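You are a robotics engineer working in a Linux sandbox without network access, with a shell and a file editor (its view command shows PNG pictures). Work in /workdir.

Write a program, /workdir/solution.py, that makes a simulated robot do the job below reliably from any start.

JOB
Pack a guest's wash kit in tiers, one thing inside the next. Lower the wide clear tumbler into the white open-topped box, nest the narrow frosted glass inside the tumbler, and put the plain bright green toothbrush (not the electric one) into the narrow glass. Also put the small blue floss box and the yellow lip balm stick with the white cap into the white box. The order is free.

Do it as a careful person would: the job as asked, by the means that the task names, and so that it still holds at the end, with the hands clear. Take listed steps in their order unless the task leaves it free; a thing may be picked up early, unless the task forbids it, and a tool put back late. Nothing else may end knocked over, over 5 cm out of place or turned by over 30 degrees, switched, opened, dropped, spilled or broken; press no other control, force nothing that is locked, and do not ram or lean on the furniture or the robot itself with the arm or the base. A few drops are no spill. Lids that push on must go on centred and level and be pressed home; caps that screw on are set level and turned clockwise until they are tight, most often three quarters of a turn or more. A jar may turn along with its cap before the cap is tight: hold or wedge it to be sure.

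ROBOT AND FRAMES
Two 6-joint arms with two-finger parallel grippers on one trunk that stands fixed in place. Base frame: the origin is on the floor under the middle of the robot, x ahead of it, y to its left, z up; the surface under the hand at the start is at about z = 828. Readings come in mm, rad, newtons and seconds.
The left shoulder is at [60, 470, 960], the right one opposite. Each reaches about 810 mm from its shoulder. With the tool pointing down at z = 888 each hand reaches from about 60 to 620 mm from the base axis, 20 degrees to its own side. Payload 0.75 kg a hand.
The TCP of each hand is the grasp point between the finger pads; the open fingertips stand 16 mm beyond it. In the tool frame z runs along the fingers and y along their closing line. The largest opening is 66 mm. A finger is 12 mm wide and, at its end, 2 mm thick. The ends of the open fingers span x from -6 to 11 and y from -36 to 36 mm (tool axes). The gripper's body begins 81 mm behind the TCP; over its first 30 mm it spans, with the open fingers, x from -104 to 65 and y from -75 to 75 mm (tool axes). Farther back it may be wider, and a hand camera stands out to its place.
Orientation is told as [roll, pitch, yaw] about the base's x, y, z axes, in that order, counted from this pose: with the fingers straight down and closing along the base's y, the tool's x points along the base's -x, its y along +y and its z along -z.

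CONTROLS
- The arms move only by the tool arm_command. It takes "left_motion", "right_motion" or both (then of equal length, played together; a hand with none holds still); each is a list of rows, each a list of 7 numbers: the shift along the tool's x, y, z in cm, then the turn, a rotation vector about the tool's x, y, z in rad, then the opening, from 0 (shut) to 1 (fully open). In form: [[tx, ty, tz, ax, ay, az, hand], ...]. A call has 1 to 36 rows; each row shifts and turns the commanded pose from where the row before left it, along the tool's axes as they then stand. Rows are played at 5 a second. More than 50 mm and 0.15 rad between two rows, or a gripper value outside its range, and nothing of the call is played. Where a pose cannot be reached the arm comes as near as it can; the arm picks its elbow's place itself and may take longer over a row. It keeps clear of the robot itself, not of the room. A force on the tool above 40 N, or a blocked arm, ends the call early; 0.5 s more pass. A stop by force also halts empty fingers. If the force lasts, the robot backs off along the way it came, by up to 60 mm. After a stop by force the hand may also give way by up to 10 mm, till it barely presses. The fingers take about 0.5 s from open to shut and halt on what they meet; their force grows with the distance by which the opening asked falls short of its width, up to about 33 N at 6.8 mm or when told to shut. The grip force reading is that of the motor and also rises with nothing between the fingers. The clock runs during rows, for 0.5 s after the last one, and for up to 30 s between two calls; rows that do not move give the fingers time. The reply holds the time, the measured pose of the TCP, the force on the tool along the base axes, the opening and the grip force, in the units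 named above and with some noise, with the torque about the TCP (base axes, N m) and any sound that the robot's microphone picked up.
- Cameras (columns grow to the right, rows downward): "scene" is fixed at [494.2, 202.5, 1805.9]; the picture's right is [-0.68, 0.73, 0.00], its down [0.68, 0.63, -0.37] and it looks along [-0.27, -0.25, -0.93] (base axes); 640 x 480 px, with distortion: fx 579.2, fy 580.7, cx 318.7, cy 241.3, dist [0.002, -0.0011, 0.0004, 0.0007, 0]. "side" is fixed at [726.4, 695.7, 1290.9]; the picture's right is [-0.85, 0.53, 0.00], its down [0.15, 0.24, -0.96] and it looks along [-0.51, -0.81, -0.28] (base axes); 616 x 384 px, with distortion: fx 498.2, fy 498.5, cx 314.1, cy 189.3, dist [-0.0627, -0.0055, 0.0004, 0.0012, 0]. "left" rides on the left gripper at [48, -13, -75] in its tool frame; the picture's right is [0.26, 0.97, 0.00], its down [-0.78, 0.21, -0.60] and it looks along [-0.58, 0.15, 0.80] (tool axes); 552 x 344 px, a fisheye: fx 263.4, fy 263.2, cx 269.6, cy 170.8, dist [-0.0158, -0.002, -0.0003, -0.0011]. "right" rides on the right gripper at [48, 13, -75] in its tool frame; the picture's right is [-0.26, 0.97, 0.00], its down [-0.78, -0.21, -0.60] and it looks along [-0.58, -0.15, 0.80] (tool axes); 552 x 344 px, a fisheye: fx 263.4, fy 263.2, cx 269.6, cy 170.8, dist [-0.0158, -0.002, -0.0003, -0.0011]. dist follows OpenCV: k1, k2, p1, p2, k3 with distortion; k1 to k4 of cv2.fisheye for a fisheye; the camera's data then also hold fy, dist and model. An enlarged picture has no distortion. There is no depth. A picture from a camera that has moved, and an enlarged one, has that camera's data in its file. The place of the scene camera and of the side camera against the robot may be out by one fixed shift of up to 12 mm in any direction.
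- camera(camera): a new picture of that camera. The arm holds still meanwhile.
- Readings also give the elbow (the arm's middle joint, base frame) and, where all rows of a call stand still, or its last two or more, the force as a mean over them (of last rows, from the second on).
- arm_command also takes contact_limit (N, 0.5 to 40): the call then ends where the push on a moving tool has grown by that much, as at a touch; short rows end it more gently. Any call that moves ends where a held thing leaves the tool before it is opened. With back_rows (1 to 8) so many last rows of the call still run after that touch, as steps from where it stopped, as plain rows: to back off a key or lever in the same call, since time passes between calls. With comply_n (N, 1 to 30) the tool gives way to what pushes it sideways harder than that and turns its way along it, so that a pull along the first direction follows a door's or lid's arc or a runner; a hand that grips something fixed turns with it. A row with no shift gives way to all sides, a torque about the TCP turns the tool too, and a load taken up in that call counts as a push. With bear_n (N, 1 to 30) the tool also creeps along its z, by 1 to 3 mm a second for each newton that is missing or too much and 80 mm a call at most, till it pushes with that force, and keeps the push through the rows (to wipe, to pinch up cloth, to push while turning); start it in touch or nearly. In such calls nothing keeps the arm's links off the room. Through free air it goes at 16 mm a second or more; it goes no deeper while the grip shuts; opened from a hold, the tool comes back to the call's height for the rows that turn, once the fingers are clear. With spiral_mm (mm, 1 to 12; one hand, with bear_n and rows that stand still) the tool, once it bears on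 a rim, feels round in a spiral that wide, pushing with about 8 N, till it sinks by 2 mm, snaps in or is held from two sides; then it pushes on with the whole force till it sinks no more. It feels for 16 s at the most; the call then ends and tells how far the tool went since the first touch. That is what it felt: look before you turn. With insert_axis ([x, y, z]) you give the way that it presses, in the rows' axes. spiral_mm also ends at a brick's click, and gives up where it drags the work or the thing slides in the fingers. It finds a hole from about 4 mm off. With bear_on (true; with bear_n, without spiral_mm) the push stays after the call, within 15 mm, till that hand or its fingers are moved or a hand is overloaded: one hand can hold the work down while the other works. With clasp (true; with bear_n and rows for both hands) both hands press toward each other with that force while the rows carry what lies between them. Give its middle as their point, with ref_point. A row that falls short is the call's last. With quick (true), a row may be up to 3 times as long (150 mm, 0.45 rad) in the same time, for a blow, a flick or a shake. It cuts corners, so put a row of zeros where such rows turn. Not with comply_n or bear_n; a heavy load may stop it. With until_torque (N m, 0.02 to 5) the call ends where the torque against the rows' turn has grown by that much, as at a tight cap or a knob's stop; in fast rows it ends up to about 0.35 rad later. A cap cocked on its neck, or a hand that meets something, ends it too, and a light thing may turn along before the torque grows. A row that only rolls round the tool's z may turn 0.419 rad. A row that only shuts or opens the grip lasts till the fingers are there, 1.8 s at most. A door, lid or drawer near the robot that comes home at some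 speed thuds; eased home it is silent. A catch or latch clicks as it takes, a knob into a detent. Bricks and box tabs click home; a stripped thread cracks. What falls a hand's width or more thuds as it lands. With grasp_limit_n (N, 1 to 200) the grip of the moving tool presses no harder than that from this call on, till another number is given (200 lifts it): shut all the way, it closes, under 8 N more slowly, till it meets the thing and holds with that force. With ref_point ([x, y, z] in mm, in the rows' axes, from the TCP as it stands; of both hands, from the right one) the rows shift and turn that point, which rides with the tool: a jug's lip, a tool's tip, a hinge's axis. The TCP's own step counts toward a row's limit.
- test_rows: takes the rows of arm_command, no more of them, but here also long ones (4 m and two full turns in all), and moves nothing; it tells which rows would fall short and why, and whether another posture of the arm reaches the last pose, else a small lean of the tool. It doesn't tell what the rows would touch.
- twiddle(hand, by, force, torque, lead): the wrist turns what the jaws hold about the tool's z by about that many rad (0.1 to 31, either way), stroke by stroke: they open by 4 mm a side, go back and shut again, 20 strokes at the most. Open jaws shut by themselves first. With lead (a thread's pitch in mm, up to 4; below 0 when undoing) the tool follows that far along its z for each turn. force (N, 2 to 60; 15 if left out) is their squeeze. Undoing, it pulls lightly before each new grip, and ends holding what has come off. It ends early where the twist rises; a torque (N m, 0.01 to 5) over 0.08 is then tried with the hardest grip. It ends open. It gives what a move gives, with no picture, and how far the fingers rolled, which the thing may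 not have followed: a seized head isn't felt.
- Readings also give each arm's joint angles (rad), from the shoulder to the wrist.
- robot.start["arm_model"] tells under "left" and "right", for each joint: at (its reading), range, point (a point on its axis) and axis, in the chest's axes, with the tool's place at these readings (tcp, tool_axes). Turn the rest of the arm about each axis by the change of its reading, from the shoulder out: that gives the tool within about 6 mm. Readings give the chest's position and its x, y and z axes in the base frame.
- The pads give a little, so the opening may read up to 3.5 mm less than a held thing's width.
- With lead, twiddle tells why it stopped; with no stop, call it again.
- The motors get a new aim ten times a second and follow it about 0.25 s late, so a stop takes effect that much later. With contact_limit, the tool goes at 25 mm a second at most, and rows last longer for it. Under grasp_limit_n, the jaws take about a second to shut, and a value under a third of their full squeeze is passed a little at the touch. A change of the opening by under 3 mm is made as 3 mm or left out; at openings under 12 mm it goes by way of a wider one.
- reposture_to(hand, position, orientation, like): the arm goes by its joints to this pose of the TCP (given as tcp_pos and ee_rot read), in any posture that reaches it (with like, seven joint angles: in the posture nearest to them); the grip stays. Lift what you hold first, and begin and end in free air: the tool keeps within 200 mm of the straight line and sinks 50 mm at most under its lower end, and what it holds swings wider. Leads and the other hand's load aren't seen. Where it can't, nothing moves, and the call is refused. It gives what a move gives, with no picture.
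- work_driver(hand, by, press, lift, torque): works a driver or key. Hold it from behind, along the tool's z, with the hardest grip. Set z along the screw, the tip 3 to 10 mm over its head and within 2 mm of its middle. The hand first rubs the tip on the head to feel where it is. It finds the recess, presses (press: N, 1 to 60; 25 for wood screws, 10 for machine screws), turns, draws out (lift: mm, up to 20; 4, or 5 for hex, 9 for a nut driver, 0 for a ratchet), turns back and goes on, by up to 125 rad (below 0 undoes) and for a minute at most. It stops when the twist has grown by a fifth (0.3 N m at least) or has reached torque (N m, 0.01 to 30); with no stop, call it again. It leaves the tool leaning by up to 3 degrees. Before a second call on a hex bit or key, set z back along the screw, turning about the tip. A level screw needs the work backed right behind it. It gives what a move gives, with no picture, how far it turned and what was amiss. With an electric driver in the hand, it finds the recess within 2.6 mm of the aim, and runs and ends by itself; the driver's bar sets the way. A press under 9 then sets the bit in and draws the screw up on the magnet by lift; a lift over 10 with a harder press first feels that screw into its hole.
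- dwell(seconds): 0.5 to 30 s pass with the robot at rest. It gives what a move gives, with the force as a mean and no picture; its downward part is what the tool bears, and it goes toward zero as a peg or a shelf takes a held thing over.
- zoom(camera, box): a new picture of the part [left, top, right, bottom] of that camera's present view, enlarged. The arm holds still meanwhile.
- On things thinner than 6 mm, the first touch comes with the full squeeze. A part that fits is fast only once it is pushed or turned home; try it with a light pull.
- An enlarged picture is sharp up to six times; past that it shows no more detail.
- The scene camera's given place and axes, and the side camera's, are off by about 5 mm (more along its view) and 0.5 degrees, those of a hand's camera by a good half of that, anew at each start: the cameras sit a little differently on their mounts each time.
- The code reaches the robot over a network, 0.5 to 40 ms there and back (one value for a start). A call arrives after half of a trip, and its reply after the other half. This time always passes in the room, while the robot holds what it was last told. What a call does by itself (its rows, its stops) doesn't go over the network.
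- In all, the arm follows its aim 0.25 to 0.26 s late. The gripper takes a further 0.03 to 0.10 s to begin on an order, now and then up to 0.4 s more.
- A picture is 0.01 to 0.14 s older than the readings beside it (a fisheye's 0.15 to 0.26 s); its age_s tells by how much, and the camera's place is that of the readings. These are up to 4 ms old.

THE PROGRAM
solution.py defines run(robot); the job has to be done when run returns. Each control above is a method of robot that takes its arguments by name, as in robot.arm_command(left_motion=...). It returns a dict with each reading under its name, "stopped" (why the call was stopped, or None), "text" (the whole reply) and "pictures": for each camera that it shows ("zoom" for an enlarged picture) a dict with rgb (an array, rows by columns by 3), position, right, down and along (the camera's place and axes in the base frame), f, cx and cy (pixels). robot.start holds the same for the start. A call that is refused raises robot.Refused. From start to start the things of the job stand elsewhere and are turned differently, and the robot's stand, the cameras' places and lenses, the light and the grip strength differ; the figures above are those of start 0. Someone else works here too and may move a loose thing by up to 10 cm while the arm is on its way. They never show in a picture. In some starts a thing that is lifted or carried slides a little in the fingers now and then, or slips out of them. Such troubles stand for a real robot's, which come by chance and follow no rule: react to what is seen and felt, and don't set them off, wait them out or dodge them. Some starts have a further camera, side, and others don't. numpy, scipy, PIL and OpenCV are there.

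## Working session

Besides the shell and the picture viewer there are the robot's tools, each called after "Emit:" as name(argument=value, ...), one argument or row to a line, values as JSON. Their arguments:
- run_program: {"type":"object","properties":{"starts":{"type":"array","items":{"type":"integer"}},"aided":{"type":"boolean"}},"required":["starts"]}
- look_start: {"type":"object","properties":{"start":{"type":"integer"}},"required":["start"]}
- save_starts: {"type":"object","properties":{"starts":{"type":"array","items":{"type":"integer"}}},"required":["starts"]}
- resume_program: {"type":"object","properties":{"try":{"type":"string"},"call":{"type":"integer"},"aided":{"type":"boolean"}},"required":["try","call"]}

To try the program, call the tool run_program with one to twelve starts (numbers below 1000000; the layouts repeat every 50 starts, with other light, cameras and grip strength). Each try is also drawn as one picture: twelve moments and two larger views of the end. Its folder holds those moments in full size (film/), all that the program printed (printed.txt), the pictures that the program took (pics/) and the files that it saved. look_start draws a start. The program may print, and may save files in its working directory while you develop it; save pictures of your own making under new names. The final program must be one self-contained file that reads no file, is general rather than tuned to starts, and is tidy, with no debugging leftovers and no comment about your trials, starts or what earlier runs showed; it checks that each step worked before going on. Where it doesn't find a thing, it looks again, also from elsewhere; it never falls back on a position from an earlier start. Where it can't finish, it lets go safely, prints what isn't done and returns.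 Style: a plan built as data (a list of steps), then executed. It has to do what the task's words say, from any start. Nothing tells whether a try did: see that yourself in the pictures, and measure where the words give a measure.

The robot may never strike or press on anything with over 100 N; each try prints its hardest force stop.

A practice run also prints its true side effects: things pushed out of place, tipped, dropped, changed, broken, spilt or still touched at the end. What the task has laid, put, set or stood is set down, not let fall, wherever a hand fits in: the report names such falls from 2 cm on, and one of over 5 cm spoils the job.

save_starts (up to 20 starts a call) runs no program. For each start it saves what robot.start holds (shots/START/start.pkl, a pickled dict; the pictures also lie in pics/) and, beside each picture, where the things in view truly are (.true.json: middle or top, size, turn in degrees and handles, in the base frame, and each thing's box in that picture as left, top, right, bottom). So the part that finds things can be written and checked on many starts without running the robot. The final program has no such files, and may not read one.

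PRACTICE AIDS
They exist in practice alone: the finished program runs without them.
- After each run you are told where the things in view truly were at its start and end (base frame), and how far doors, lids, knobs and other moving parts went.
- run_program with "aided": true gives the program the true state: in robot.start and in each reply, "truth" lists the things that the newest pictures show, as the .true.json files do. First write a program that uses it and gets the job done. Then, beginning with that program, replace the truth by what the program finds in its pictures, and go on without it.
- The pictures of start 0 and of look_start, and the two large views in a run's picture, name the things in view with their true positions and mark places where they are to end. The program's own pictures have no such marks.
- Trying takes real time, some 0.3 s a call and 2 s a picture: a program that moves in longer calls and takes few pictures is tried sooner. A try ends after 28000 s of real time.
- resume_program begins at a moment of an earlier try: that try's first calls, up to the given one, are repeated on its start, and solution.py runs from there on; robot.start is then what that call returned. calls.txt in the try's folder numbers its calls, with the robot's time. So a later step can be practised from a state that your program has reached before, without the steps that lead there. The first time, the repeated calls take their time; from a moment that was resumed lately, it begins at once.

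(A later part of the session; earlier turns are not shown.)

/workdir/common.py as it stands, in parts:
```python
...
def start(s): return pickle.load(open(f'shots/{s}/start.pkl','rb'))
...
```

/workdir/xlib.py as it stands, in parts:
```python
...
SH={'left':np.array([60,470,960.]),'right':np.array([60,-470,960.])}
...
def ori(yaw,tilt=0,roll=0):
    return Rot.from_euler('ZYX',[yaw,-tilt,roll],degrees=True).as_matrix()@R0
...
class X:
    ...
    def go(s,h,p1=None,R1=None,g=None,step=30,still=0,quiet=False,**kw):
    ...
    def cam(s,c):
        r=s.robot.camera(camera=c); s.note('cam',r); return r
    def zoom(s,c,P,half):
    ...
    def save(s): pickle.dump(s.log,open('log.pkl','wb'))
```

View /workdir/start0/pics/000_scene.png

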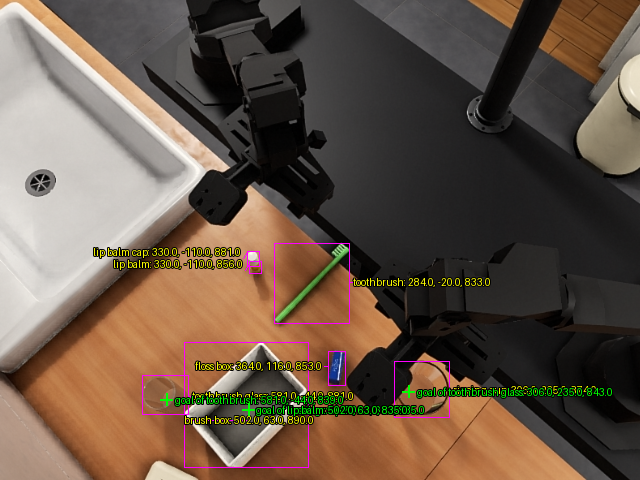

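```bash
cd /workdir; cat tab.py; python3 tab.py; cat e1.py e2.py e3.py; ls runs/004_start6 runs/004_start6/*
```

```text
import json,glob,pickle,sys,os
import numpy as np
for s in sorted(int(x) for x in os.listdir('shots')):
    T={}
    for f in glob.glob(f'shots/{s}/pics/*.true.json'):
        for t in json.load(open(f))['things']: T[t['name']]=t
    d=pickle.load(open(f'shots/{s}/start.pkl','rb'))
    print('==',s,list(d['pictures']),d['pictures']['scene']['position'],d['left_tcp_pos'],d['right_tcp_pos'],d['chest position'])
    for n in ['rinsing cup','brush box','toothbrush glass','toothbrush','floss box','lip balm','lip balm cap']:
        t=T.get(n)
        if t: print('  ',n,t['centre'],t['size'],t['yaw'],t['tilt'],t['foot_top_z'])
        else: print('  ',n,'MISSING')
    print('   other',[(n,t['centre']) for n,t in T.items() if n not in ['rinsing cup','brush box','toothbrush glass','toothbrush','floss box','lip balm','lip balm cap']])
== 0 ['scene', 'right', 'left', 'side'] [ 494.2  202.5 1805.9] [301.0, 187.1, 1140.0] [283.3, -62.0, 1138.5] [0.2, -0.1, 960.2]
   rinsing cup [306.0, 235.0, 874.0] [80.0, 78.0, 92.0] -5.0 0 [828.0, 920.0]
   brush box [502.0, 63.0, 890.0] [150.0, 100.0, 125.0] -3.0 0 [828.0, 953.0]
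   toothbrush glass [581.0, -44.0, 881.0] [50.0, 50.0, 105.0] 89.0 0 [828.0, 933.0]
   toothbrush [284.0, -20.0, 833.0] [19.0, 10.0, 188.0] -90.0 90 [828.0, 838.0]
   floss box [364.0, 116.0, 853.0] [45.0, 18.0, 50.0] -149.0 0 [828.0, 878.0]
   lip balm [330.0, -110.0, 856.0] [17.0, 17.0, 55.0] -90.0 0 [828.0, 883.0]
   lip balm cap [330.0, -110.0, 881.0] [18.0, 18.0, 26.0] -90.0 0 [868.0, 894.0]
   other [('soap dispenser pump', [638.0, 270.0, 988.0]), ('cleaning sponge', [550.0, 240.0, 843.0]), ('ultraviolet box start button', [513.0, 390.0, 861.0]), ('soap dispenser', [650.0, 270.0, 895.0])]
== 1 ['scene', 'right', 'left', 'side'] [ 544.5  123.5 1794.5] [267.4, 112.9, 1139.3] [275.2, -92.6, 1138.2] [0.2, 0.0, 960.1]
   rinsing cup [491.0, 191.0, 874.0] [80.0, 78.0, 92.0] -144.0 0 [828.0, 920.0]
   brush box [444.0, 19.0, 890.0] [150.0, 100.0, 125.0] -171.0 0 [828.0, 953.0]
   toothbrush glass [541.0, -140.0, 881.0] [50.0, 50.0, 105.0] 34.0 0 [828.0, 933.0]
   toothbrush [334.0, -70.0, 833.0] [19.0, 10.0, 188.0] -90.0 90 [828.0, 838.0]
   floss box [324.0, 104.0, 853.0] [45.0, 18.0, 50.0] 10.0 0 [828.0, 878.0]
   lip balm [380.0, -160.0, 856.0] [17.0, 17.0, 55.0] -90.0 0 [828.0, 883.0]
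   lip balm cap [380.0, -160.0, 881.0] [18.0, 18.0, 26.0] -90.0 0 [868.0, 894.0]
   other []
== 2 ['scene', 'right', 'left', 'side'] [ 473.1  167.7 1762.2] [282.8, 67.7, 1138.5] [284.7, -211.6, 1140.3] [-0.2, 0.0, 960.1]
   rinsing cup [484.0, 103.0, 874.0] [80.0, 78.0, 92.0] -48.0 0 [828.0, 920.0]
   brush box [472.0, -55.0, 890.0] [150.0, 100.0, 125.0] 49.0 0 [828.0, 953.0]
   toothbrush glass [547.0, -195.0, 881.0] [50.0, 50.0, 105.0] 126.0 0 [828.0, 933.0]
   toothbrush [334.0, -170.0, 833.0] [19.0, 10.0, 188.0] -90.0 90 [828.0, 838.0]
   floss box [294.0, 94.0, 853.0] [45.0, 18.0, 50.0] 154.0 0 [828.0, 878.0]
   lip balm [380.0, -260.0, 856.0] [17.0, 17.0, 55.0] -90.0 0 [828.0, 883.0]
   lip balm cap [380.0, -260.0, 881.0] [18.0, 18.0, 26.0] -90.0 0 [868.0, 894.0]
   other [('ultraviolet box start button', [563.0, 240.0, 861.0]), ('cleaning sponge', [600.0, 90.0, 843.0]), ('soap dispenser pump', [688.0, 120.0, 988.0])]
== 3 ['scene', 'right', 'left', 'side'] [ 443.1  -40.6 2156.9] [272.5, 101.5, 1139.1] [261.0, -127.2, 1139.4] [-0.1, 0.1, 959.9]
   rinsing cup [367.0, 171.0, 874.0] [80.0, 78.0, 92.0] -68.0 0 [828.0, 920.0]
   brush box [508.0, 31.0, 890.0] [150.0, 100.0, 125.0] 160.0 0 [828.0, 953.0]
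   toothbrush glass [462.0, -151.0, 881.0] [50.0, 50.0, 105.0] 166.0 0 [828.0, 933.0]
   toothbrush [334.0, -70.0, 833.0] [19.0, 10.0, 188.0] -90.0 90 [828.0, 838.0]
   floss box [370.0, 87.0, 853.0] [45.0, 18.0, 50.0] 3.0 0 [828.0, 878.0]
   lip balm [380.0, -160.0, 856.0] [17.0, 17.0, 55.0] -90.0 0 [828.0, 883.0]
   lip balm cap [380.0, -160.0, 881.0] [18.0, 18.0, 26.0] -90.0 0 [868.0, 894.0]
   other [('cleaning sponge', [600.0, 190.0, 843.0])]
== 4 ['scene', 'right', 'left', 'side'] [ 626.5  -37.2 1867.1] [396.8, 469.5, 1135.1] [275.5, -223.2, 1140.4] [0.1, -0.1, 960.1]
   rinsing cup [330.0, 58.0, 874.0] [80.0, 78.0, 92.0] 25.0 0 [828.0, 920.0]
   brush box [517.0, -13.0, 890.0] [150.0, 100.0, 125.0] -130.0 0 [828.0, 953.0]
   toothbrush glass [417.0, -289.0, 881.0] [50.0, 50.0, 105.0] 118.0 0 [828.0, 933.0]
   toothbrush [284.0, -120.0, 833.0] [19.0, 10.0, 188.0] -90.0 90 [828.0, 838.0]
   floss box [286.0, -27.0, 853.0] [45.0, 18.0, 50.0] 142.0 0 [828.0, 878.0]
   lip balm [330.0, -210.0, 856.0] [17.0, 17.0, 55.0] -90.0 0 [828.0, 883.0]
   lip balm cap [330.0, -210.0, 881.0] [18.0, 18.0, 26.0] -90.0 0 [868.0, 894.0]
   other [('ultraviolet box lid', [584.0, 370.0, 885.0]), ('battery tester test button', [546.0, 566.0, 851.0]), ('ultraviolet box', [566.0, 370.0, 853.0]), ('ultraviolet box start button', [513.0, 290.0, 861.0]), ('rechargeable battery', [550.0, 685.0, 853.0]), ('battery tester', [580.0, 570.0, 848.0]), ('soap dispenser pump', [638.0, 170.0, 988.0])]
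== 5 ['scene', 'right', 'left', 'side'] [ 504.2   20.2 1808.7] [284.2, 61.1, 1138.3] [298.5, -190.4, 1140.1] [0.0, -0.1, 959.9]
   rinsing cup [336.0, -18.0, 874.0] [80.0, 78.0, 92.0] 70.0 0 [828.0, 920.0]
   brush box [553.0, 3.0, 890.0] [150.0, 100.0, 125.0] -166.0 0 [828.0, 953.0]
   toothbrush glass [573.0, -166.0, 881.0] [50.0, 50.0, 105.0] 110.0 0 [828.0, 933.0]
   toothbrush [334.0, -120.0, 833.0] [19.0, 10.0, 188.0] -90.0 90 [828.0, 838.0]
   floss box [380.0, 163.0, 853.0] [45.0, 18.0, 50.0] -132.0 0 [828.0, 878.0]
   lip balm [380.0, -210.0, 856.0] [17.0, 17.0, 55.0] -90.0 0 [828.0, 883.0]
   lip balm cap [380.0, -210.0, 881.0] [18.0, 18.0, 26.0] -90.0 0 [868.0, 894.0]
   other [('cleaning sponge', [600.0, 140.0, 843.0]), ('soap dispenser pump', [688.0, 170.0, 988.0])]
== 6 ['scene', 'right', 'left', 'side'] [ 511.6 -193.3 1824.8] [273.2, 98.1, 1139.3] [256.4, -135.6, 1139.8] [0.0, 0.1, 960.0]
   rinsing cup [445.0, 155.0, 874.0] [80.0, 78.0, 92.0] 76.0 0 [828.0, 920.0]
   brush box [613.0, -21.0, 890.0] [150.0, 100.0, 125.0] 78.0 0 [828.0, 953.0]
   toothbrush glass [500.0, -253.0, 881.0] [50.0, 50.0, 105.0] 10.0 0 [828.0, 933.0]
   toothbrush [384.0, -120.0, 833.0] [19.0, 10.0, 188.0] -90.0 90 [828.0, 838.0]
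   floss box [367.0, 129.0, 853.0] [45.0, 18.0, 50.0] -78.0 0 [828.0, 878.0]
   lip balm [430.0, -210.0, 856.0] [17.0, 17.0, 55.0] -90.0 0 [828.0, 883.0]
   lip balm cap [430.0, -210.0, 881.0] [18.0, 18.0, 26.0] -90.0 0 [868.0, 894.0]
   other []
== 7 ['scene', 'right', 'left', 'side'] [ 474.3  -41.2 1844.2] [266.8, 113.5, 1139.6] [276.8, -87.8, 1138.8] [0.2, -0.1, 960.0]
   rinsing cup [511.0, 195.0, 874.0] [80.0, 78.0, 92.0] -46.0 0 [828.0, 920.0]
   brush box [621.0, 44.0, 890.0] [150.0, 100.0, 125.0] -168.0 0 [828.0, 953.0]
   toothbrush glass [660.0, -146.0, 881.0] [50.0, 50.0, 105.0] -141.0 0 [828.0, 933.0]
   toothbrush [384.0, -20.0, 833.0] [19.0, 10.0, 188.0] -90.0 90 [828.0, 838.0]
   floss box [399.0, 42.0, 853.0] [45.0, 18.0, 50.0] -21.0 0 [828.0, 878.0]
   lip balm [430.0, -110.0, 856.0] [17.0, 17.0, 55.0] -90.0 0 [828.0, 883.0]
   lip balm cap [430.0, -110.0, 881.0] [18.0, 18.0, 26.0] -90.0 0 [868.0, 894.0]
   other []
== 8 ['scene', 'right', 'left', 'side'] [ 533.2   87.1 1773.5] [281.3, 73.0, 1138.6] [260.2, -127.9, 1139.2] [-0.0, 0.1, 960.1]
   rinsing cup [390.0, -21.0, 874.0] [80.0, 78.0, 92.0] -66.0 0 [828.0, 920.0]
   brush box [596.0, -60.0, 890.0] [150.0, 100.0, 125.0] -94.0 0 [828.0, 953.0]
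   toothbrush glass [486.0, -89.0, 881.0] [50.0, 50.0, 105.0] -10.0 0 [828.0, 933.0]
   toothbrush [334.0, -120.0, 833.0] [19.0, 10.0, 188.0] -90.0 90 [828.0, 838.0]
   floss box [329.0, 131.0, 853.0] [45.0, 18.0, 50.0] 9.0 0 [828.0, 878.0]
   lip balm [380.0, -210.0, 856.0] [17.0, 17.0, 55.0] -90.0 0 [828.0, 883.0]
   lip balm cap [380.0, -210.0, 881.0] [18.0, 18.0, 26.0] -90.0 0 [868.0, 894.0]
   other [('cleaning sponge', [600.0, 140.0, 843.0]), ('soap dispenser pump', [688.0, 170.0, 988.0]), ('ultraviolet box start button', [563.0, 290.0, 861.0])]
== 9 ['scene', 'right', 'left', 'side'] [ 461.9  224.7 1797.6] [262.4, 124.4, 1139.5] [263.1, -122.2, 1139.9] [-0.1, 0.2, 960.2]
   rinsing cup [396.0, 232.0, 874.0] [80.0, 78.0, 92.0] -17.0 0 [828.0, 920.0]
   brush box [540.0, 64.0, 890.0] [150.0, 100.0, 125.0] 162.0 0 [828.0, 953.0]
   toothbrush glass [486.0, -181.0, 881.0] [50.0, 50.0, 105.0] 138.0 0 [828.0, 933.0]
   toothbrush [334.0, -70.0, 833.0] [19.0, 10.0, 188.0] -90.0 90 [828.0, 838.0]
   floss box [286.0, 144.0, 853.0] [45.0, 18.0, 50.0] 98.0 0 [828.0, 878.0]
   lip balm [380.0, -160.0, 856.0] [17.0, 17.0, 55.0] -90.0 0 [828.0, 883.0]
   lip balm cap [380.0, -160.0, 881.0] [18.0, 18.0, 26.0] -90.0 0 [868.0, 894.0]
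   other []
== 10 ['scene', 'right', 'left', 'side'] [ 659.6   41.4 1756.2] [277.9, 84.5, 1138.2] [304.7, -181.1, 1140.2] [0.1, 0.0, 959.9]
   rinsing cup [372.0, 43.0, 874.0] [80.0, 78.0, 92.0] -81.0 0 [828.0, 920.0]
   brush box [569.0, -44.0, 890.0] [150.0, 100.0, 125.0] -155.0 0 [828.0, 953.0]
   toothbrush glass [439.0, -171.0, 881.0] [50.0, 50.0, 105.0] -41.0 0 [828.0, 933.0]
   toothbrush [334.0, -70.0, 833.0] [19.0, 10.0, 188.0] -90.0 90 [828.0, 838.0]
   floss box [342.0, 146.0, 853.0] [45.0, 18.0, 50.0] -91.0 0 [828.0, 878.0]
   lip balm [380.0, -160.0, 856.0] [17.0, 17.0, 55.0] -90.0 0 [828.0, 883.0]
   lip balm cap [380.0, -160.0, 881.0] [18.0, 18.0, 26.0] -90.0 0 [868.0, 894.0]
   other []
== 11 ['scene', 'right', 'left', 'side'] [ 603.3  128.8 1787.9] [270.1, 108.1, 1162.5] [268.2, -110.3, 1139.6] [-0.1, -0.1, 960.0]
   rinsing cup [539.0, 180.0, 874.0] [80.0, 78.0, 92.0] 94.0 0 [828.0, 920.0]
   brush box [587.0, 48.0, 890.0] [150.0, 100.0, 125.0] -2.0 0 [828.0, 953.0]
   toothbrush glass [515.0, -216.0, 881.0] [50.0, 50.0, 105.0] -68.0 0 [828.0, 933.0]
   toothbrush [384.0, -20.0, 833.0] [19.0, 10.0, 188.0] -90.0 90 [828.0, 838.0]
   floss box [468.0, 260.0, 853.0] [45.0, 18.0, 50.0] -19.0 0 [828.0, 878.0]
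   lip balm [430.0, -110.0, 856.0] [17.0, 17.0, 55.0] -90.0 0 [828.0, 883.0]
   lip balm cap [430.0, -110.0, 881.0] [18.0, 18.0, 26.0] -90.0 0 [868.0, 894.0]
   other []
== 12 ['scene', 'right', 'left', 'side'] [ 626.5  -94.6 1880. ] [397.0, 470.4, 1135.1] [299.3, -190.3, 1139.5] [-0.1, -0.1, 960.0]
   rinsing cup [356.0, -31.0, 874.0] [80.0, 78.0, 92.0] -126.0 0 [828.0, 920.0]
   brush box [513.0, -63.0, 890.0] [150.0, 100.0, 125.0] -60.0 0 [828.0, 953.0]
   toothbrush glass [561.0, -216.0, 881.0] [50.0, 50.0, 105.0] 126.0 0 [828.0, 933.0]
   toothbrush [284.0, -120.0, 833.0] [19.0, 10.0, 188.0] -90.0 90 [828.0, 838.0]
   floss box [285.0, 56.0, 853.0] [45.0, 18.0, 50.0] 33.0 0 [828.0, 878.0]
   lip balm [330.0, -210.0, 856.0] [17.0, 17.0, 55.0] -90.0 0 [828.0, 883.0]
   lip balm cap [330.0, -210.0, 881.0] [18.0, 18.0, 26.0] -90.0 0 [868.0, 894.0]
   other [('ultraviolet box lid', [584.0, 370.0, 885.0]), ('battery tester test button', [546.0, 566.0, 851.0]), ('ultraviolet box start button', [513.0, 290.0, 861.0]), ('ultraviolet box', [566.0, 370.0, 853.0]), ('rechargeable battery', [550.0, 685.0, 853.0]), ('battery tester', [580.0, 570.0, 848.0]), ('soap dispenser pump', [638.0, 170.0, 988.0])]
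== 13 ['scene', 'right', 'left', 'side'] [ 648.9 -139.8 1845.3] [280.8, 72.8, 1139.1] [270.1, -106.6, 1139.2] [-0.1, -0.0, 960.0]
   rinsing cup [362.0, 247.0, 874.0] [80.0, 78.0, 92.0] 10.0 0 [828.0, 920.0]
   brush box [567.0, -128.0, 890.0] [150.0, 100.0, 125.0] 97.0 0 [828.0, 953.0]
   toothbrush glass [678.0, -170.0, 881.0] [50.0, 50.0, 105.0] 154.0 0 [828.0, 933.0]
   toothbrush [384.0, -70.0, 833.0] [19.0, 10.0, 188.0] -90.0 90 [828.0, 838.0]
   floss box [452.0, 86.0, 853.0] [45.0, 18.0, 50.0] -33.0 0 [828.0, 878.0]
   lip balm [430.0, -160.0, 856.0] [17.0, 17.0, 55.0] -90.0 0 [828.0, 883.0]
   lip balm cap [430.0, -160.0, 881.0] [18.0, 18.0, 26.0] -90.0 0 [868.0, 894.0]
   other []
== 14 ['scene', 'right', 'left', 'side'] [ 628.   -72.4 1798.7] [284.9, 210.9, 1162.6] [281.1, -73.4, 1138.8] [0.0, 0.0, 960.1]
   rinsing cup [400.0, 255.0, 874.0] [80.0, 78.0, 92.0] 44.0 0 [828.0, 920.0]
   brush box [355.0, 82.0, 890.0] [150.0, 100.0, 125.0] -21.0 0 [828.0, 953.0]
   toothbrush glass [590.0, -97.0, 881.0] [50.0, 50.0, 105.0] -47.0 0 [828.0, 933.0]
   toothbrush [284.0, -20.0, 833.0] [19.0, 10.0, 188.0] -90.0 90 [828.0, 838.0]
   floss box [251.0, 316.0, 853.0] [45.0, 18.0, 50.0] 170.0 0 [828.0, 878.0]
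   lip balm [330.0, -110.0, 856.0] [17.0, 17.0, 55.0] -90.0 0 [828.0, 883.0]
   lip balm cap [330.0, -110.0, 881.0] [18.0, 18.0, 26.0] -90.0 0 [868.0, 894.0]
   other [('soap dispenser pump', [638.0, 270.0, 988.0]), ('cleaning sponge', [550.0, 240.0, 843.0]), ('ultraviolet box start button', [513.0, 390.0, 861.0])]
== 15 ['scene', 'right', 'left', 'side'] [ 544.8   65.6 1805. ] [267.7, 112.2, 1138.9] [262.8, -122.4, 1139.2] [0.1, 0.1, 960.1]
   rinsing cup [304.0, 92.0, 874.0] [80.0, 78.0, 92.0] 94.0 0 [828.0, 920.0]
   brush box [561.0, 38.0, 890.0] [150.0, 100.0, 125.0] 4.0 0 [828.0, 953.0]
   toothbrush glass [434.0, -218.0, 881.0] [50.0, 50.0, 105.0] -50.0 0 [828.0, 933.0]
   toothbrush [334.0, -70.0, 833.0] [19.0, 10.0, 188.0] -90.0 90 [828.0, 838.0]
   floss box [314.0, 238.0, 853.0] [45.0, 18.0, 50.0] -39.0 0 [828.0, 878.0]
   lip balm [380.0, -160.0, 856.0] [17.0, 17.0, 55.0] -90.0 0 [828.0, 883.0]
   lip balm cap [380.0, -160.0, 881.0] [18.0, 18.0, 26.0] -90.0 0 [868.0, 894.0]
   other []
== 16 ['scene', 'right', 'left', 'side'] [ 582.6  -29.4 1778.1] [274.6, 94.0, 1138.6] [259.5, -129.7, 1139.7] [0.1, 0.1, 959.8]
   rinsing cup [490.0, 180.0, 874.0] [80.0, 78.0, 92.0] -75.0 0 [828.0, 920.0]
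   brush box [537.0, -50.0, 890.0] [150.0, 100.0, 125.0] 157.0 0 [828.0, 953.0]
   toothbrush glass [474.0, -239.0, 881.0] [50.0, 50.0, 105.0] -150.0 0 [828.0, 933.0]
   toothbrush [334.0, -120.0, 833.0] [19.0, 10.0, 188.0] -90.0 90 [828.0, 838.0]
   floss box [288.0, 20.0, 853.0] [45.0, 18.0, 50.0] 173.0 0 [828.0, 878.0]
   lip balm [380.0, -210.0, 856.0] [17.0, 17.0, 55.0] -90.0 0 [828.0, 883.0]
   lip balm cap [380.0, -210.0, 881.0] [18.0, 18.0, 26.0] -90.0 0 [868.0, 894.0]
   other [('cleaning sponge', [600.0, 140.0, 843.0]), ('ultraviolet box start button', [563.0, 290.0, 861.0]), ('soap dispenser pump', [688.0, 170.0, 988.0])]
== 17 ['scene', 'right', 'left', 'side'] [ 594.5   96.9 1722.3] [265.9, 115.9, 1138.8] [271.8, -100.4, 1139.2] [-0.0, -0.2, 959.9]
   rinsing cup [412.0, 152.0, 874.0] [80.0, 78.0, 92.0] -158.0 0 [828.0, 920.0]
   brush box [494.0, -11.0, 890.0] [150.0, 100.0, 125.0] 177.0 0 [828.0, 953.0]
   toothbrush glass [414.0, -204.0, 881.0] [50.0, 50.0, 105.0] -43.0 0 [828.0, 933.0]
   toothbrush [284.0, -20.0, 833.0] [19.0, 10.0, 188.0] -90.0 90 [828.0, 838.0]
   floss box [318.0, 72.0, 853.0] [45.0, 18.0, 50.0] -35.0 0 [828.0, 878.0]
   lip balm [330.0, -110.0, 856.0] [17.0, 17.0, 55.0] -90.0 0 [828.0, 883.0]
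   lip balm cap [330.0, -110.0, 881.0] [18.0, 18.0, 26.0] -90.0 0 [868.0, 894.0]
< truncated lines 175-262 >
...] 85.0 0 [828.0, 878.0]
   lip balm [380.0, -210.0, 856.0] [17.0, 17.0, 55.0] -90.0 0 [828.0, 883.0]
   lip balm cap [380.0, -210.0, 881.0] [18.0, 18.0, 26.0] -90.0 0 [868.0, 894.0]
   other [('cleaning sponge', [600.0, 140.0, 843.0]), ('ultraviolet box start button', [563.0, 290.0, 861.0]), ('soap dispenser pump', [688.0, 170.0, 988.0])]
== 28 ['scene', 'right', 'left', 'side'] [ 456.  -257.7 1774.7] [262.1, 125.6, 1139.0] [275.3, -92.6, 1138.7] [0.1, 0.1, 960.0]
   rinsing cup [407.0, 195.0, 874.0] [80.0, 78.0, 92.0] -106.0 0 [828.0, 920.0]
   brush box [571.0, 58.0, 890.0] [150.0, 100.0, 125.0] 13.0 0 [828.0, 953.0]
   toothbrush glass [593.0, -146.0, 881.0] [50.0, 50.0, 105.0] -123.0 0 [828.0, 933.0]
   toothbrush [334.0, -70.0, 833.0] [19.0, 10.0, 188.0] -90.0 90 [828.0, 838.0]
   floss box [413.0, 91.0, 853.0] [45.0, 18.0, 50.0] -134.0 0 [828.0, 878.0]
   lip balm [380.0, -160.0, 856.0] [17.0, 17.0, 55.0] -90.0 0 [828.0, 883.0]
   lip balm cap [380.0, -160.0, 881.0] [18.0, 18.0, 26.0] -90.0 0 [868.0, 894.0]
   other []
== 29 ['scene', 'right', 'left', 'side'] [ 574.7  157.6 1762.8] [272.5, 98.9, 1138.7] [269.3, -107.7, 1138.6] [-0.0, -0.1, 960.0]
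   rinsing cup [404.0, 38.0, 874.0] [80.0, 78.0, 92.0] -168.0 0 [828.0, 920.0]
   brush box [589.0, -18.0, 890.0] [150.0, 100.0, 125.0] -74.0 0 [828.0, 953.0]
   toothbrush glass [430.0, -123.0, 881.0] [50.0, 50.0, 105.0] 177.0 0 [828.0, 933.0]
   toothbrush [334.0, -70.0, 833.0] [19.0, 10.0, 188.0] -90.0 90 [828.0, 838.0]
   floss box [325.0, 150.0, 853.0] [45.0, 18.0, 50.0] -105.0 0 [828.0, 878.0]
   lip balm [380.0, -160.0, 856.0] [17.0, 17.0, 55.0] -90.0 0 [828.0, 883.0]
   lip balm cap [380.0, -160.0, 881.0] [18.0, 18.0, 26.0] -90.0 0 [868.0, 894.0]
   other [('cleaning sponge', [600.0, 190.0, 843.0])]
== 30 ['scene', 'right', 'left', 'side'] [ 767.6   10.2 2145. ] [271.7, 100.9, 1139.1] [298.2, -191.6, 1139.7] [0.1, 0.1, 960.1]
   rinsing cup [278.0, 223.0, 874.0] [80.0, 78.0, 92.0] 90.0 0 [828.0, 920.0]
   brush box [479.0, -41.0, 890.0] [150.0, 100.0, 125.0] -51.0 0 [828.0, 953.0]
   toothbrush glass [491.0, -261.0, 881.0] [50.0, 50.0, 105.0] -80.0 0 [828.0, 933.0]
   toothbrush [284.0, -70.0, 833.0] [19.0, 10.0, 188.0] -90.0 90 [828.0, 838.0]
   floss box [290.0, 83.0, 853.0] [45.0, 18.0, 50.0] -65.0 0 [828.0, 878.0]
   lip balm [330.0, -160.0, 856.0] [17.0, 17.0, 55.0] -90.0 0 [828.0, 883.0]
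   lip balm cap [330.0, -160.0, 881.0] [18.0, 18.0, 26.0] -90.0 0 [868.0, 894.0]
   other [('soap dispenser pump', [638.0, 220.0, 988.0]), ('cleaning sponge', [550.0, 190.0, 843.0]), ('ultraviolet box start button', [513.0, 340.0, 861.0])]
== 31 ['scene', 'right', 'left', 'side'] [ 618.1  -86.4 1866.2] [280.9, 74.2, 1138.3] [259.5, -129.7, 1139.2] [-0.1, 0.1, 960.0]
   rinsing cup [388.0, 143.0, 874.0] [80.0, 78.0, 92.0] 80.0 0 [828.0, 920.0]
   brush box [611.0, -132.0, 890.0] [150.0, 100.0, 125.0] 38.0 0 [828.0, 953.0]
   toothbrush glass [534.0, -276.0, 881.0] [50.0, 50.0, 105.0] -44.0 0 [828.0, 933.0]
   toothbrush [384.0, -70.0, 833.0] [19.0, 10.0, 188.0] -90.0 90 [828.0, 838.0]
   floss box [448.0, 60.0, 853.0] [45.0, 18.0, 50.0] -172.0 0 [828.0, 878.0]
   lip balm [430.0, -160.0, 856.0] [17.0, 17.0, 55.0] -90.0 0 [828.0, 883.0]
   lip balm cap [430.0, -160.0, 881.0] [18.0, 18.0, 26.0] -90.0 0 [868.0, 894.0]
   other []
== 32 ['scene', 'right', 'left', 'side'] [ 394.3  -17.8 1967.6] [397.1, 469.6, 1136.0] [278.7, -219.9, 1139.8] [-0.0, -0.3, 960.2]
   rinsing cup [447.0, 153.0, 874.0] [80.0, 78.0, 92.0] -156.0 0 [828.0, 920.0]
   brush box [441.0, -24.0, 890.0] [150.0, 100.0, 125.0] 4.0 0 [828.0, 953.0]
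   toothbrush glass [474.0, -345.0, 881.0] [50.0, 50.0, 105.0] -126.0 0 [828.0, 933.0]
   toothbrush [334.0, -120.0, 833.0] [19.0, 10.0, 188.0] -90.0 90 [828.0, 838.0]
   floss box [343.0, 110.0, 853.0] [45.0, 18.0, 50.0] 164.0 0 [828.0, 878.0]
   lip balm [380.0, -210.0, 856.0] [17.0, 17.0, 55.0] -90.0 0 [828.0, 883.0]
   lip balm cap [380.0, -210.0, 881.0] [18.0, 18.0, 26.0] -90.0 0 [868.0, 894.0]
   other [('ultraviolet box lid', [634.0, 370.0, 885.0]), ('battery tester test button', [596.0, 566.0, 851.0]), ('ultraviolet box start button', [563.0, 290.0, 861.0]), ('ultraviolet box', [616.0, 370.0, 853.0]), ('rechargeable battery', [600.0, 685.0, 853.0]), ('battery tester', [630.0, 570.0, 848.0]), ('soap dispenser pump', [688.0, 170.0, 988.0])]
== 33 ['scene', 'right', 'left', 'side'] [ 656.3 -187.8 1773.2] [277.7, 86.8, 1139.6] [294.8, -197.2, 1140.0] [0.1, 0.2, 960.0]
   rinsing cup [474.0, 104.0, 874.0] [80.0, 78.0, 92.0] -74.0 0 [828.0, 920.0]
   brush box [532.0, -73.0, 890.0] [150.0, 100.0, 125.0] -67.0 0 [828.0, 953.0]
   toothbrush glass [504.0, -316.0, 881.0] [50.0, 50.0, 105.0] 69.0 0 [828.0, 933.0]
   toothbrush [334.0, -120.0, 833.0] [19.0, 10.0, 188.0] -90.0 90 [828.0, 838.0]
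   floss box [371.0, 188.0, 853.0] [45.0, 18.0, 50.0] 1.0 0 [828.0, 878.0]
   lip balm [380.0, -210.0, 856.0] [17.0, 17.0, 55.0] -90.0 0 [828.0, 883.0]
   lip balm cap [380.0, -210.0, 881.0] [18.0, 18.0, 26.0] -90.0 0 [868.0, 894.0]
   other []
== 34 ['scene', 'right', 'left', 'side'] [ 563.1   89.8 1787.2] [280.9, 77.2, 1138.4] [303.0, -183.3, 1140.6] [-0.1, -0.1, 960.1]
   rinsing cup [286.0, 23.0, 874.0] [80.0, 78.0, 92.0] 135.0 0 [828.0, 920.0]
   brush box [450.0, -6.0, 890.0] [150.0, 100.0, 125.0] -141.0 0 [828.0, 953.0]
   toothbrush glass [496.0, -201.0, 881.0] [50.0, 50.0, 105.0] -46.0 0 [828.0, 933.0]
   toothbrush [284.0, -120.0, 833.0] [19.0, 10.0, 188.0] -90.0 90 [828.0, 838.0]
   floss box [281.0, 182.0, 853.0] [45.0, 18.0, 50.0] 123.0 0 [828.0, 878.0]
   lip balm [330.0, -210.0, 856.0] [17.0, 17.0, 55.0] -90.0 0 [828.0, 883.0]
   lip balm cap [330.0, -210.0, 881.0] [18.0, 18.0, 26.0] -90.0 0 [868.0, 894.0]
   other [('soap dispenser pump', [638.0, 170.0, 988.0]), ('cleaning sponge', [550.0, 140.0, 843.0])]
== 35 ['scene', 'right', 'left', 'side'] [ 513.5 -285.1 1820.8] [278.0, 85.2, 1138.3] [255.5, -137.3, 1160.1] [-0.0, 0.1, 960.0]
   rinsing cup [317.0, 70.0, 874.0] [80.0, 78.0, 92.0] -124.0 0 [828.0, 920.0]
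   brush box [606.0, -17.0, 890.0] [150.0, 100.0, 125.0] 90.0 0 [828.0, 953.0]
   toothbrush glass [574.0, -219.0, 881.0] [50.0, 50.0, 105.0] 152.0 0 [828.0, 933.0]
   toothbrush [334.0, -120.0, 833.0] [19.0, 10.0, 188.0] -90.0 90 [828.0, 838.0]
   floss box [297.0, -72.0, 853.0] [45.0, 18.0, 50.0] 13.0 0 [828.0, 878.0]
   lip balm [380.0, -210.0, 856.0] [17.0, 17.0, 55.0] -90.0 0 [828.0, 883.0]
   lip balm cap [380.0, -210.0, 881.0] [18.0, 18.0, 26.0] -90.0 0 [868.0, 894.0]
   other [('cleaning sponge', [600.0, 140.0, 843.0]), ('soap dispenser pump', [688.0, 170.0, 988.0]), ('ultraviolet box start button', [563.0, 290.0, 861.0])]
== 36 ['scene', 'right', 'left', 'side'] [ 399.   -85.3 1858.7] [280.5, 75.6, 1138.1] [262.4, -123.3, 1164.8] [-0.2, -0.1, 959.9]
   rinsing cup [355.0, 26.0, 874.0] [80.0, 78.0, 92.0] 78.0 0 [828.0, 920.0]
   brush box [509.0, 43.0, 890.0] [150.0, 100.0, 125.0] -163.0 0 [828.0, 953.0]
   toothbrush glass [590.0, -189.0, 881.0] [50.0, 50.0, 105.0] 89.0 0 [828.0, 933.0]
   toothbrush [334.0, -70.0, 833.0] [19.0, 10.0, 188.0] -90.0 90 [828.0, 838.0]
   floss box [336.0, 245.0, 853.0] [45.0, 18.0, 50.0] -14.0 0 [828.0, 878.0]
   lip balm [380.0, -160.0, 856.0] [17.0, 17.0, 55.0] -90.0 0 [828.0, 883.0]
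   lip balm cap [380.0, -160.0, 881.0] [18.0, 18.0, 26.0] -90.0 0 [868.0, 894.0]
   other [('cleaning sponge', [600.0, 190.0, 843.0])]
== 37 ['scene', 'right', 'left', 'side'] [ 493.7  128.9 1754.6] [273.2, 99.1, 1139.1] [270.1, -106.9, 1139.4] [-0.1, 0.0, 960.0]
   rinsing cup [503.0, 146.0, 874.0] [80.0, 78.0, 92.0] 29.0 0 [828.0, 920.0]
   brush box [456.0, 11.0, 890.0] [150.0, 100.0, 125.0] 4.0 0 [828.0, 953.0]
   toothbrush glass [531.0, -93.0, 881.0] [50.0, 50.0, 105.0] -132.0 0 [828.0, 933.0]
   toothbrush [384.0, -70.0, 833.0] [19.0, 10.0, 188.0] -90.0 90 [828.0, 838.0]
   floss box [390.0, 120.0, 853.0] [45.0, 18.0, 50.0] -152.0 0 [828.0, 878.0]
   lip balm [430.0, -160.0, 856.0] [17.0, 17.0, 55.0] -90.0 0 [828.0, 883.0]
   lip balm cap [430.0, -160.0, 881.0] [18.0, 18.0, 26.0] -90.0 0 [868.0, 894.0]
   other []
== 38 ['scene', 'right', 'left', 'side'] [ 515.4  -15.1 1814.7] [262.6, 123.9, 1138.9] [277.1, -86.8, 1138.7] [0.0, 0.1, 959.9]
   rinsing cup [388.0, 148.0, 874.0] [80.0, 78.0, 92.0] 160.0 0 [828.0, 920.0]
   brush box [578.0, 41.0, 890.0] [150.0, 100.0, 125.0] -98.0 0 [828.0, 953.0]
   toothbrush glass [572.0, -86.0, 881.0] [50.0, 50.0, 105.0] 24.0 0 [828.0, 933.0]
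   toothbrush [334.0, -20.0, 833.0] [19.0, 10.0, 188.0] -90.0 90 [828.0, 838.0]
   floss box [338.0, 271.0, 853.0] [45.0, 18.0, 50.0] -83.0 0 [828.0, 878.0]
   lip balm [380.0, -110.0, 856.0] [17.0, 17.0, 55.0] -90.0 0 [828.0, 883.0]
   lip balm cap [380.0, -110.0, 881.0] [18.0, 18.0, 26.0] -90.0 0 [868.0, 894.0]
   other []
== 39 ['scene', 'right', 'left', 'side'] [ 637.   238.6 1811.8] [272.3, 101.6, 1138.5] [263.4, -123.0, 1139.1] [0.1, 0.0, 960.0]
   rinsing cup [400.0, 248.0, 874.0] [80.0, 78.0, 92.0] -3.0 0 [828.0, 920.0]
   brush box [533.0, -59.0, 890.0] [150.0, 100.0, 125.0] 157.0 0 [828.0, 953.0]
   toothbrush glass [615.0, -204.0, 881.0] [50.0, 50.0, 105.0] 179.0 0 [828.0, 933.0]
   toothbrush [334.0, -70.0, 833.0] [19.0, 10.0, 188.0] -90.0 90 [828.0, 838.0]
   floss box [409.0, 151.0, 853.0] [45.0, 18.0, 50.0] -172.0 0 [828.0, 878.0]
   lip balm [380.0, -160.0, 856.0] [17.0, 17.0, 55.0] -90.0 0 [828.0, 883.0]
   lip balm cap [380.0, -160.0, 881.0] [18.0, 18.0, 26.0] -90.0 0 [868.0, 894.0]
   other [('cleaning sponge', [600.0, 190.0, 843.0]), ('soap dispenser pump', [688.0, 220.0, 988.0])]
def run(robot):
    x=X(robot)
    for n,hf in [('brush box',130),('rinsing cup',80),('toothbrush glass',80),('toothbrush',130),('floss box',60),('lip balm',60)]:
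        x.zoom('scene',x.T[n]['centre'],hf); x.zoom('side',x.T[n]['centre'],hf)
    b=x.T['brush box']; c=np.array(b['centre']); a=np.radians(b['yaw'])
    u=np.array([np.cos(a),np.sin(a),0]); w=np.array([-u[1],u[0],0])
    # right short wall
    G=c-u*73+w*15; G[2]=945
    R=ori(b['yaw']-90,42)
    x.go('right',G+[-15,-15,50],R,0.6); x.cam('right'); x.zoom('side',G,130)
    x.go('right',G,step=15); x.cam('right'); x.zoom('side',G,130); x.show('brush box')
    x.go('right',g=0,still=3); x.cam('right'); x.zoom('side',G,130); x.show('brush box')
    x.go('right',G+[0,0,20],step=10,still=3); x.cam('right'); x.zoom('side',G,160); x.show('brush box')
    x.go('right',G+[-60,-100,20],step=10,still=3); x.cam('right'); x.cam('side'); x.show('brush box')
    x.go('right',G+[-60,-100,0],step=10,still=3); x.cam('scene'); x.show('brush box')
    x.go('right',g=0.5,still=3)
    x.go('right',G+[-90,-100,100]); x.cam('scene'); x.show('brush box')
    x.save()
def run(robot):
    x=X(robot); rng=np.random.default_rng(1)
    b=np.array(x.T['brush box']['centre'])
    park={'left':[300,480,1140],'right':[300,-480,1140]}
    x.go('right',park['right'],ori(0),quiet=True); x.go('left',park['left'],ori(0),quiet=True)
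    x.cam('scene')
    r=robot.zoom(camera='left',box=[0,0,552,344]); x.note('z',r); print({k:v for k,v in r['pictures']['zoom'].items() if k!='rgb'}, r['text'])
    r=robot.zoom(camera='left',box=[176,0,376,150]); x.note('z',r); print({k:v for k,v in r['pictures']['zoom'].items() if k!='rgb'}, r['text'])
    for h,sg in (('left',-1),('right',1)):
        n=0
        P=[]
        while len(P)<40:
            yaw=rng.uniform(-100,100)+sg*40; tilt=rng.uniform(-15,50); roll=rng.uniform(-20,20)
            R=ori(yaw,tilt,roll)
            aim=np.array([b[0]-70,b[1]-20,880])+rng.normal(0,40,3)*[1,1,0]
            d=R@np.array([-0.3,0,0.95])
            p=aim-d*rng.uniform(230,400)-R@np.array([48,0,-75])
            w=p-200*R[:,2]-SH[h]
            if p[2]<1010 or np.linalg.norm(w)>592 or np.hypot(w[0],w[1])<250 or w[0]<40 or p[0]<200: continue
            rad=np.r_[w[:2],0]/np.hypot(w[0],w[1])
            if R[:,2]@rad<-0.2: continue
            P.append((yaw,p,R))
        P.sort(key=lambda t:t[0])
        for k,(_,p,R) in enumerate(P):
            x.go(h,p,R,step=40,still=2,quiet=k>5); x.cam(h)
            if k%10==5:
                x.go(h,p+[0,0,40],R,quiet=True); x.go(h,p,R,still=2); x.cam(h)
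                x.go(h,p,R@Rot.from_rotvec([.1,.1,.2]).as_matrix(),quiet=True); x.go(h,p,R,still=2); x.cam(h)
        x.go(h,park[h],ori(0),quiet=True)
    x.save()
def run(robot):
    x=X(robot); rng=np.random.default_rng(2); rec=[]
    x.go('right',[300,-480,1140],ori(0),quiet=True)
    def go(p,R,**k):
        r=x.go('left',p,R,quiet=True,**k); rec.append((np.array(p,float),R,r['left_joint angles'],pose(r,'left'),r['left_contact_force'],r['clock'],r['stopped']))
    for c,R in (([400,200,1040],ori(-30,5)),([500,100,1040],ori(-20,30)),([300,300,1020],ori(40,0))):
        c=np.array(c,float); go(c,R)
        for ax in range(3):
            for o in [5,10,15,20,25,25,25,20,15,10,5,0,-5,-10,-15,-20,-20,-15,-10,-5,0]:
                go(c+np.eye(3)[ax]*o,R)
        for ax in range(3):
            for o in [1,2,3,4,3,2,1,0,-1,-2,-1,0]:
                go(c,R@Rot.from_rotvec(np.eye(3)[ax]*np.radians(o)).as_matrix())
    pickle.dump(rec,open('rec.pkl','wb'))
    x.log=x.log[:1]
    cam=robot.start['pictures']['side']
    for P,yaw,g in (([420,200,1060],55,1),([420,200,1060],55,0),([420,200,1060],-35,0),([420,200,1060],-125,0),([420,200,1060],10,1)):
        P=np.array(P,float); d=P-cam['position']; el=np.degrees(np.arctan2(-d[2]-40,np.hypot(d[0],d[1]))); az=np.degrees(np.arctan2(-d[1],-d[0]))
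        ax=np.array([-np.sin(np.radians(az)),np.cos(np.radians(az)),0])
        R=Rot.from_rotvec(-ax*np.radians(el)).as_matrix()@ori(yaw-55+az)
        x.go('left',P+[0,0,30],R,g,quiet=True); x.go('left',P,R,g,still=4); x.zoom('side',P+[0,0,60],150); x.cam('left')
    x.cam('scene')
    x.save()
runs/004_start6/calls.txt
runs/004_start6/film.png
runs/004_start6/log.pkl
runs/004_start6/printed.txt
runs/004_start6/solution.py

runs/004_start6:
calls.txt
film
film.png
log.pkl
pics
printed.txt
solution.py

runs/004_start6/film:
00_0s.png
01_0s.png
02_5s.png
03_5s.png
04_12s.png
05_12s.png
06_14s.png
07_14s.png
08_17s.png
09_17s.png
10_18s.png
11_18s.png

runs/004_start6/pics:
000_left.json
000_left.png
000_right.json
000_right.png
000_scene.json
000_scene.png
000_side.json
000_side.png
001_zoom.json
001_zoom.png
002_zoom.json
002_zoom.png
003_zoom.json
003_zoom.png
004_zoom.json
004_zoom.png
005_zoom.json
005_zoom.png
006_zoom.json
006_zoom.png
007_zoom.json
007_zoom.png
008_zoom.json
008_zoom.png
009_zoom.json
009_zoom.png
010_zoom.json
010_zoom.png
011_zoom.json
011_zoom.png
012_zoom.json
012_zoom.png
014_right.json
014_right.png
015_zoom.json
015_zoom.png
018_right.json
018_right.png
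019_zoom.json
019_zoom.png
021_right.json
021_right.png
022_zoom.json
022_zoom.png
024_right.json
024_right.png
025_zoom.json
025_zoom.png
028_right.json
028_right.png
029_side.json
029_side.png
031_scene.json
031_scene.png
034_scene.json
034_scene.png
```

```bash
cd /workdir; cat > e4.py <<'E'
def run(robot):
    x=X(robot); rng=np.random.default_rng(int(abs(robot.start['pictures']['scene']['position'][0])*10))
    park={'left':[300,480,1140],'right':[300,-480,1140]}
    x.go('right',park['right'],ori(0),quiet=True,step=45); x.go('left',park['left'],ori(0),quiet=True,step=45,still=1)
    x.cam('scene')
    for n,hf in [('brush box',170),('rinsing cup',110),('toothbrush glass',100),('toothbrush',150),('floss box',90),('lip balm',90)]:
        if n in x.T: x.zoom('scene',np.array(x.T[n]['centre'])+rng.normal(0,6,3),hf)
    for h,sg,names in (('left',1,['rinsing cup','floss box']),('right',-1,['toothbrush glass','lip balm','toothbrush'])):
        for p,R in (([300,250*sg,1130],ori(-45*sg,0)),([440,200*sg,1100],ori(-80*sg,5,-15*sg)),([300,40*sg,1100],ori(5*sg,-5,-10*sg))):
            x.go(h,p,R,step=45,still=2,quiet=True); x.cam(h)
        for n in names:
            if n not in x.T: continue
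            c=np.array(x.T[n]['centre']); d=c-SH[h]; az=np.degrees(np.arctan2(d[1],d[0])); dist=np.hypot(d[0],d[1])
            tilt=np.clip((dist-520)/4,0,45); R=ori(az,tilt); p=np.r_[c[:2],1030]-np.r_[d[:2]/dist,0]*(30+tilt)
            x.go(h,p,R,step=45,still=2,quiet=True); x.cam(h)
        x.go(h,x.cmd[h][0]+[0,0,60],quiet=True)
        x.go(h,park[h],ori(0),quiet=True,step=45)
    x.save()
E
cat xlib.py e4.py > solution.py; df -h . | tail -1
```

```text
/dev/vda        252G  1.8G   80G   3% /
```

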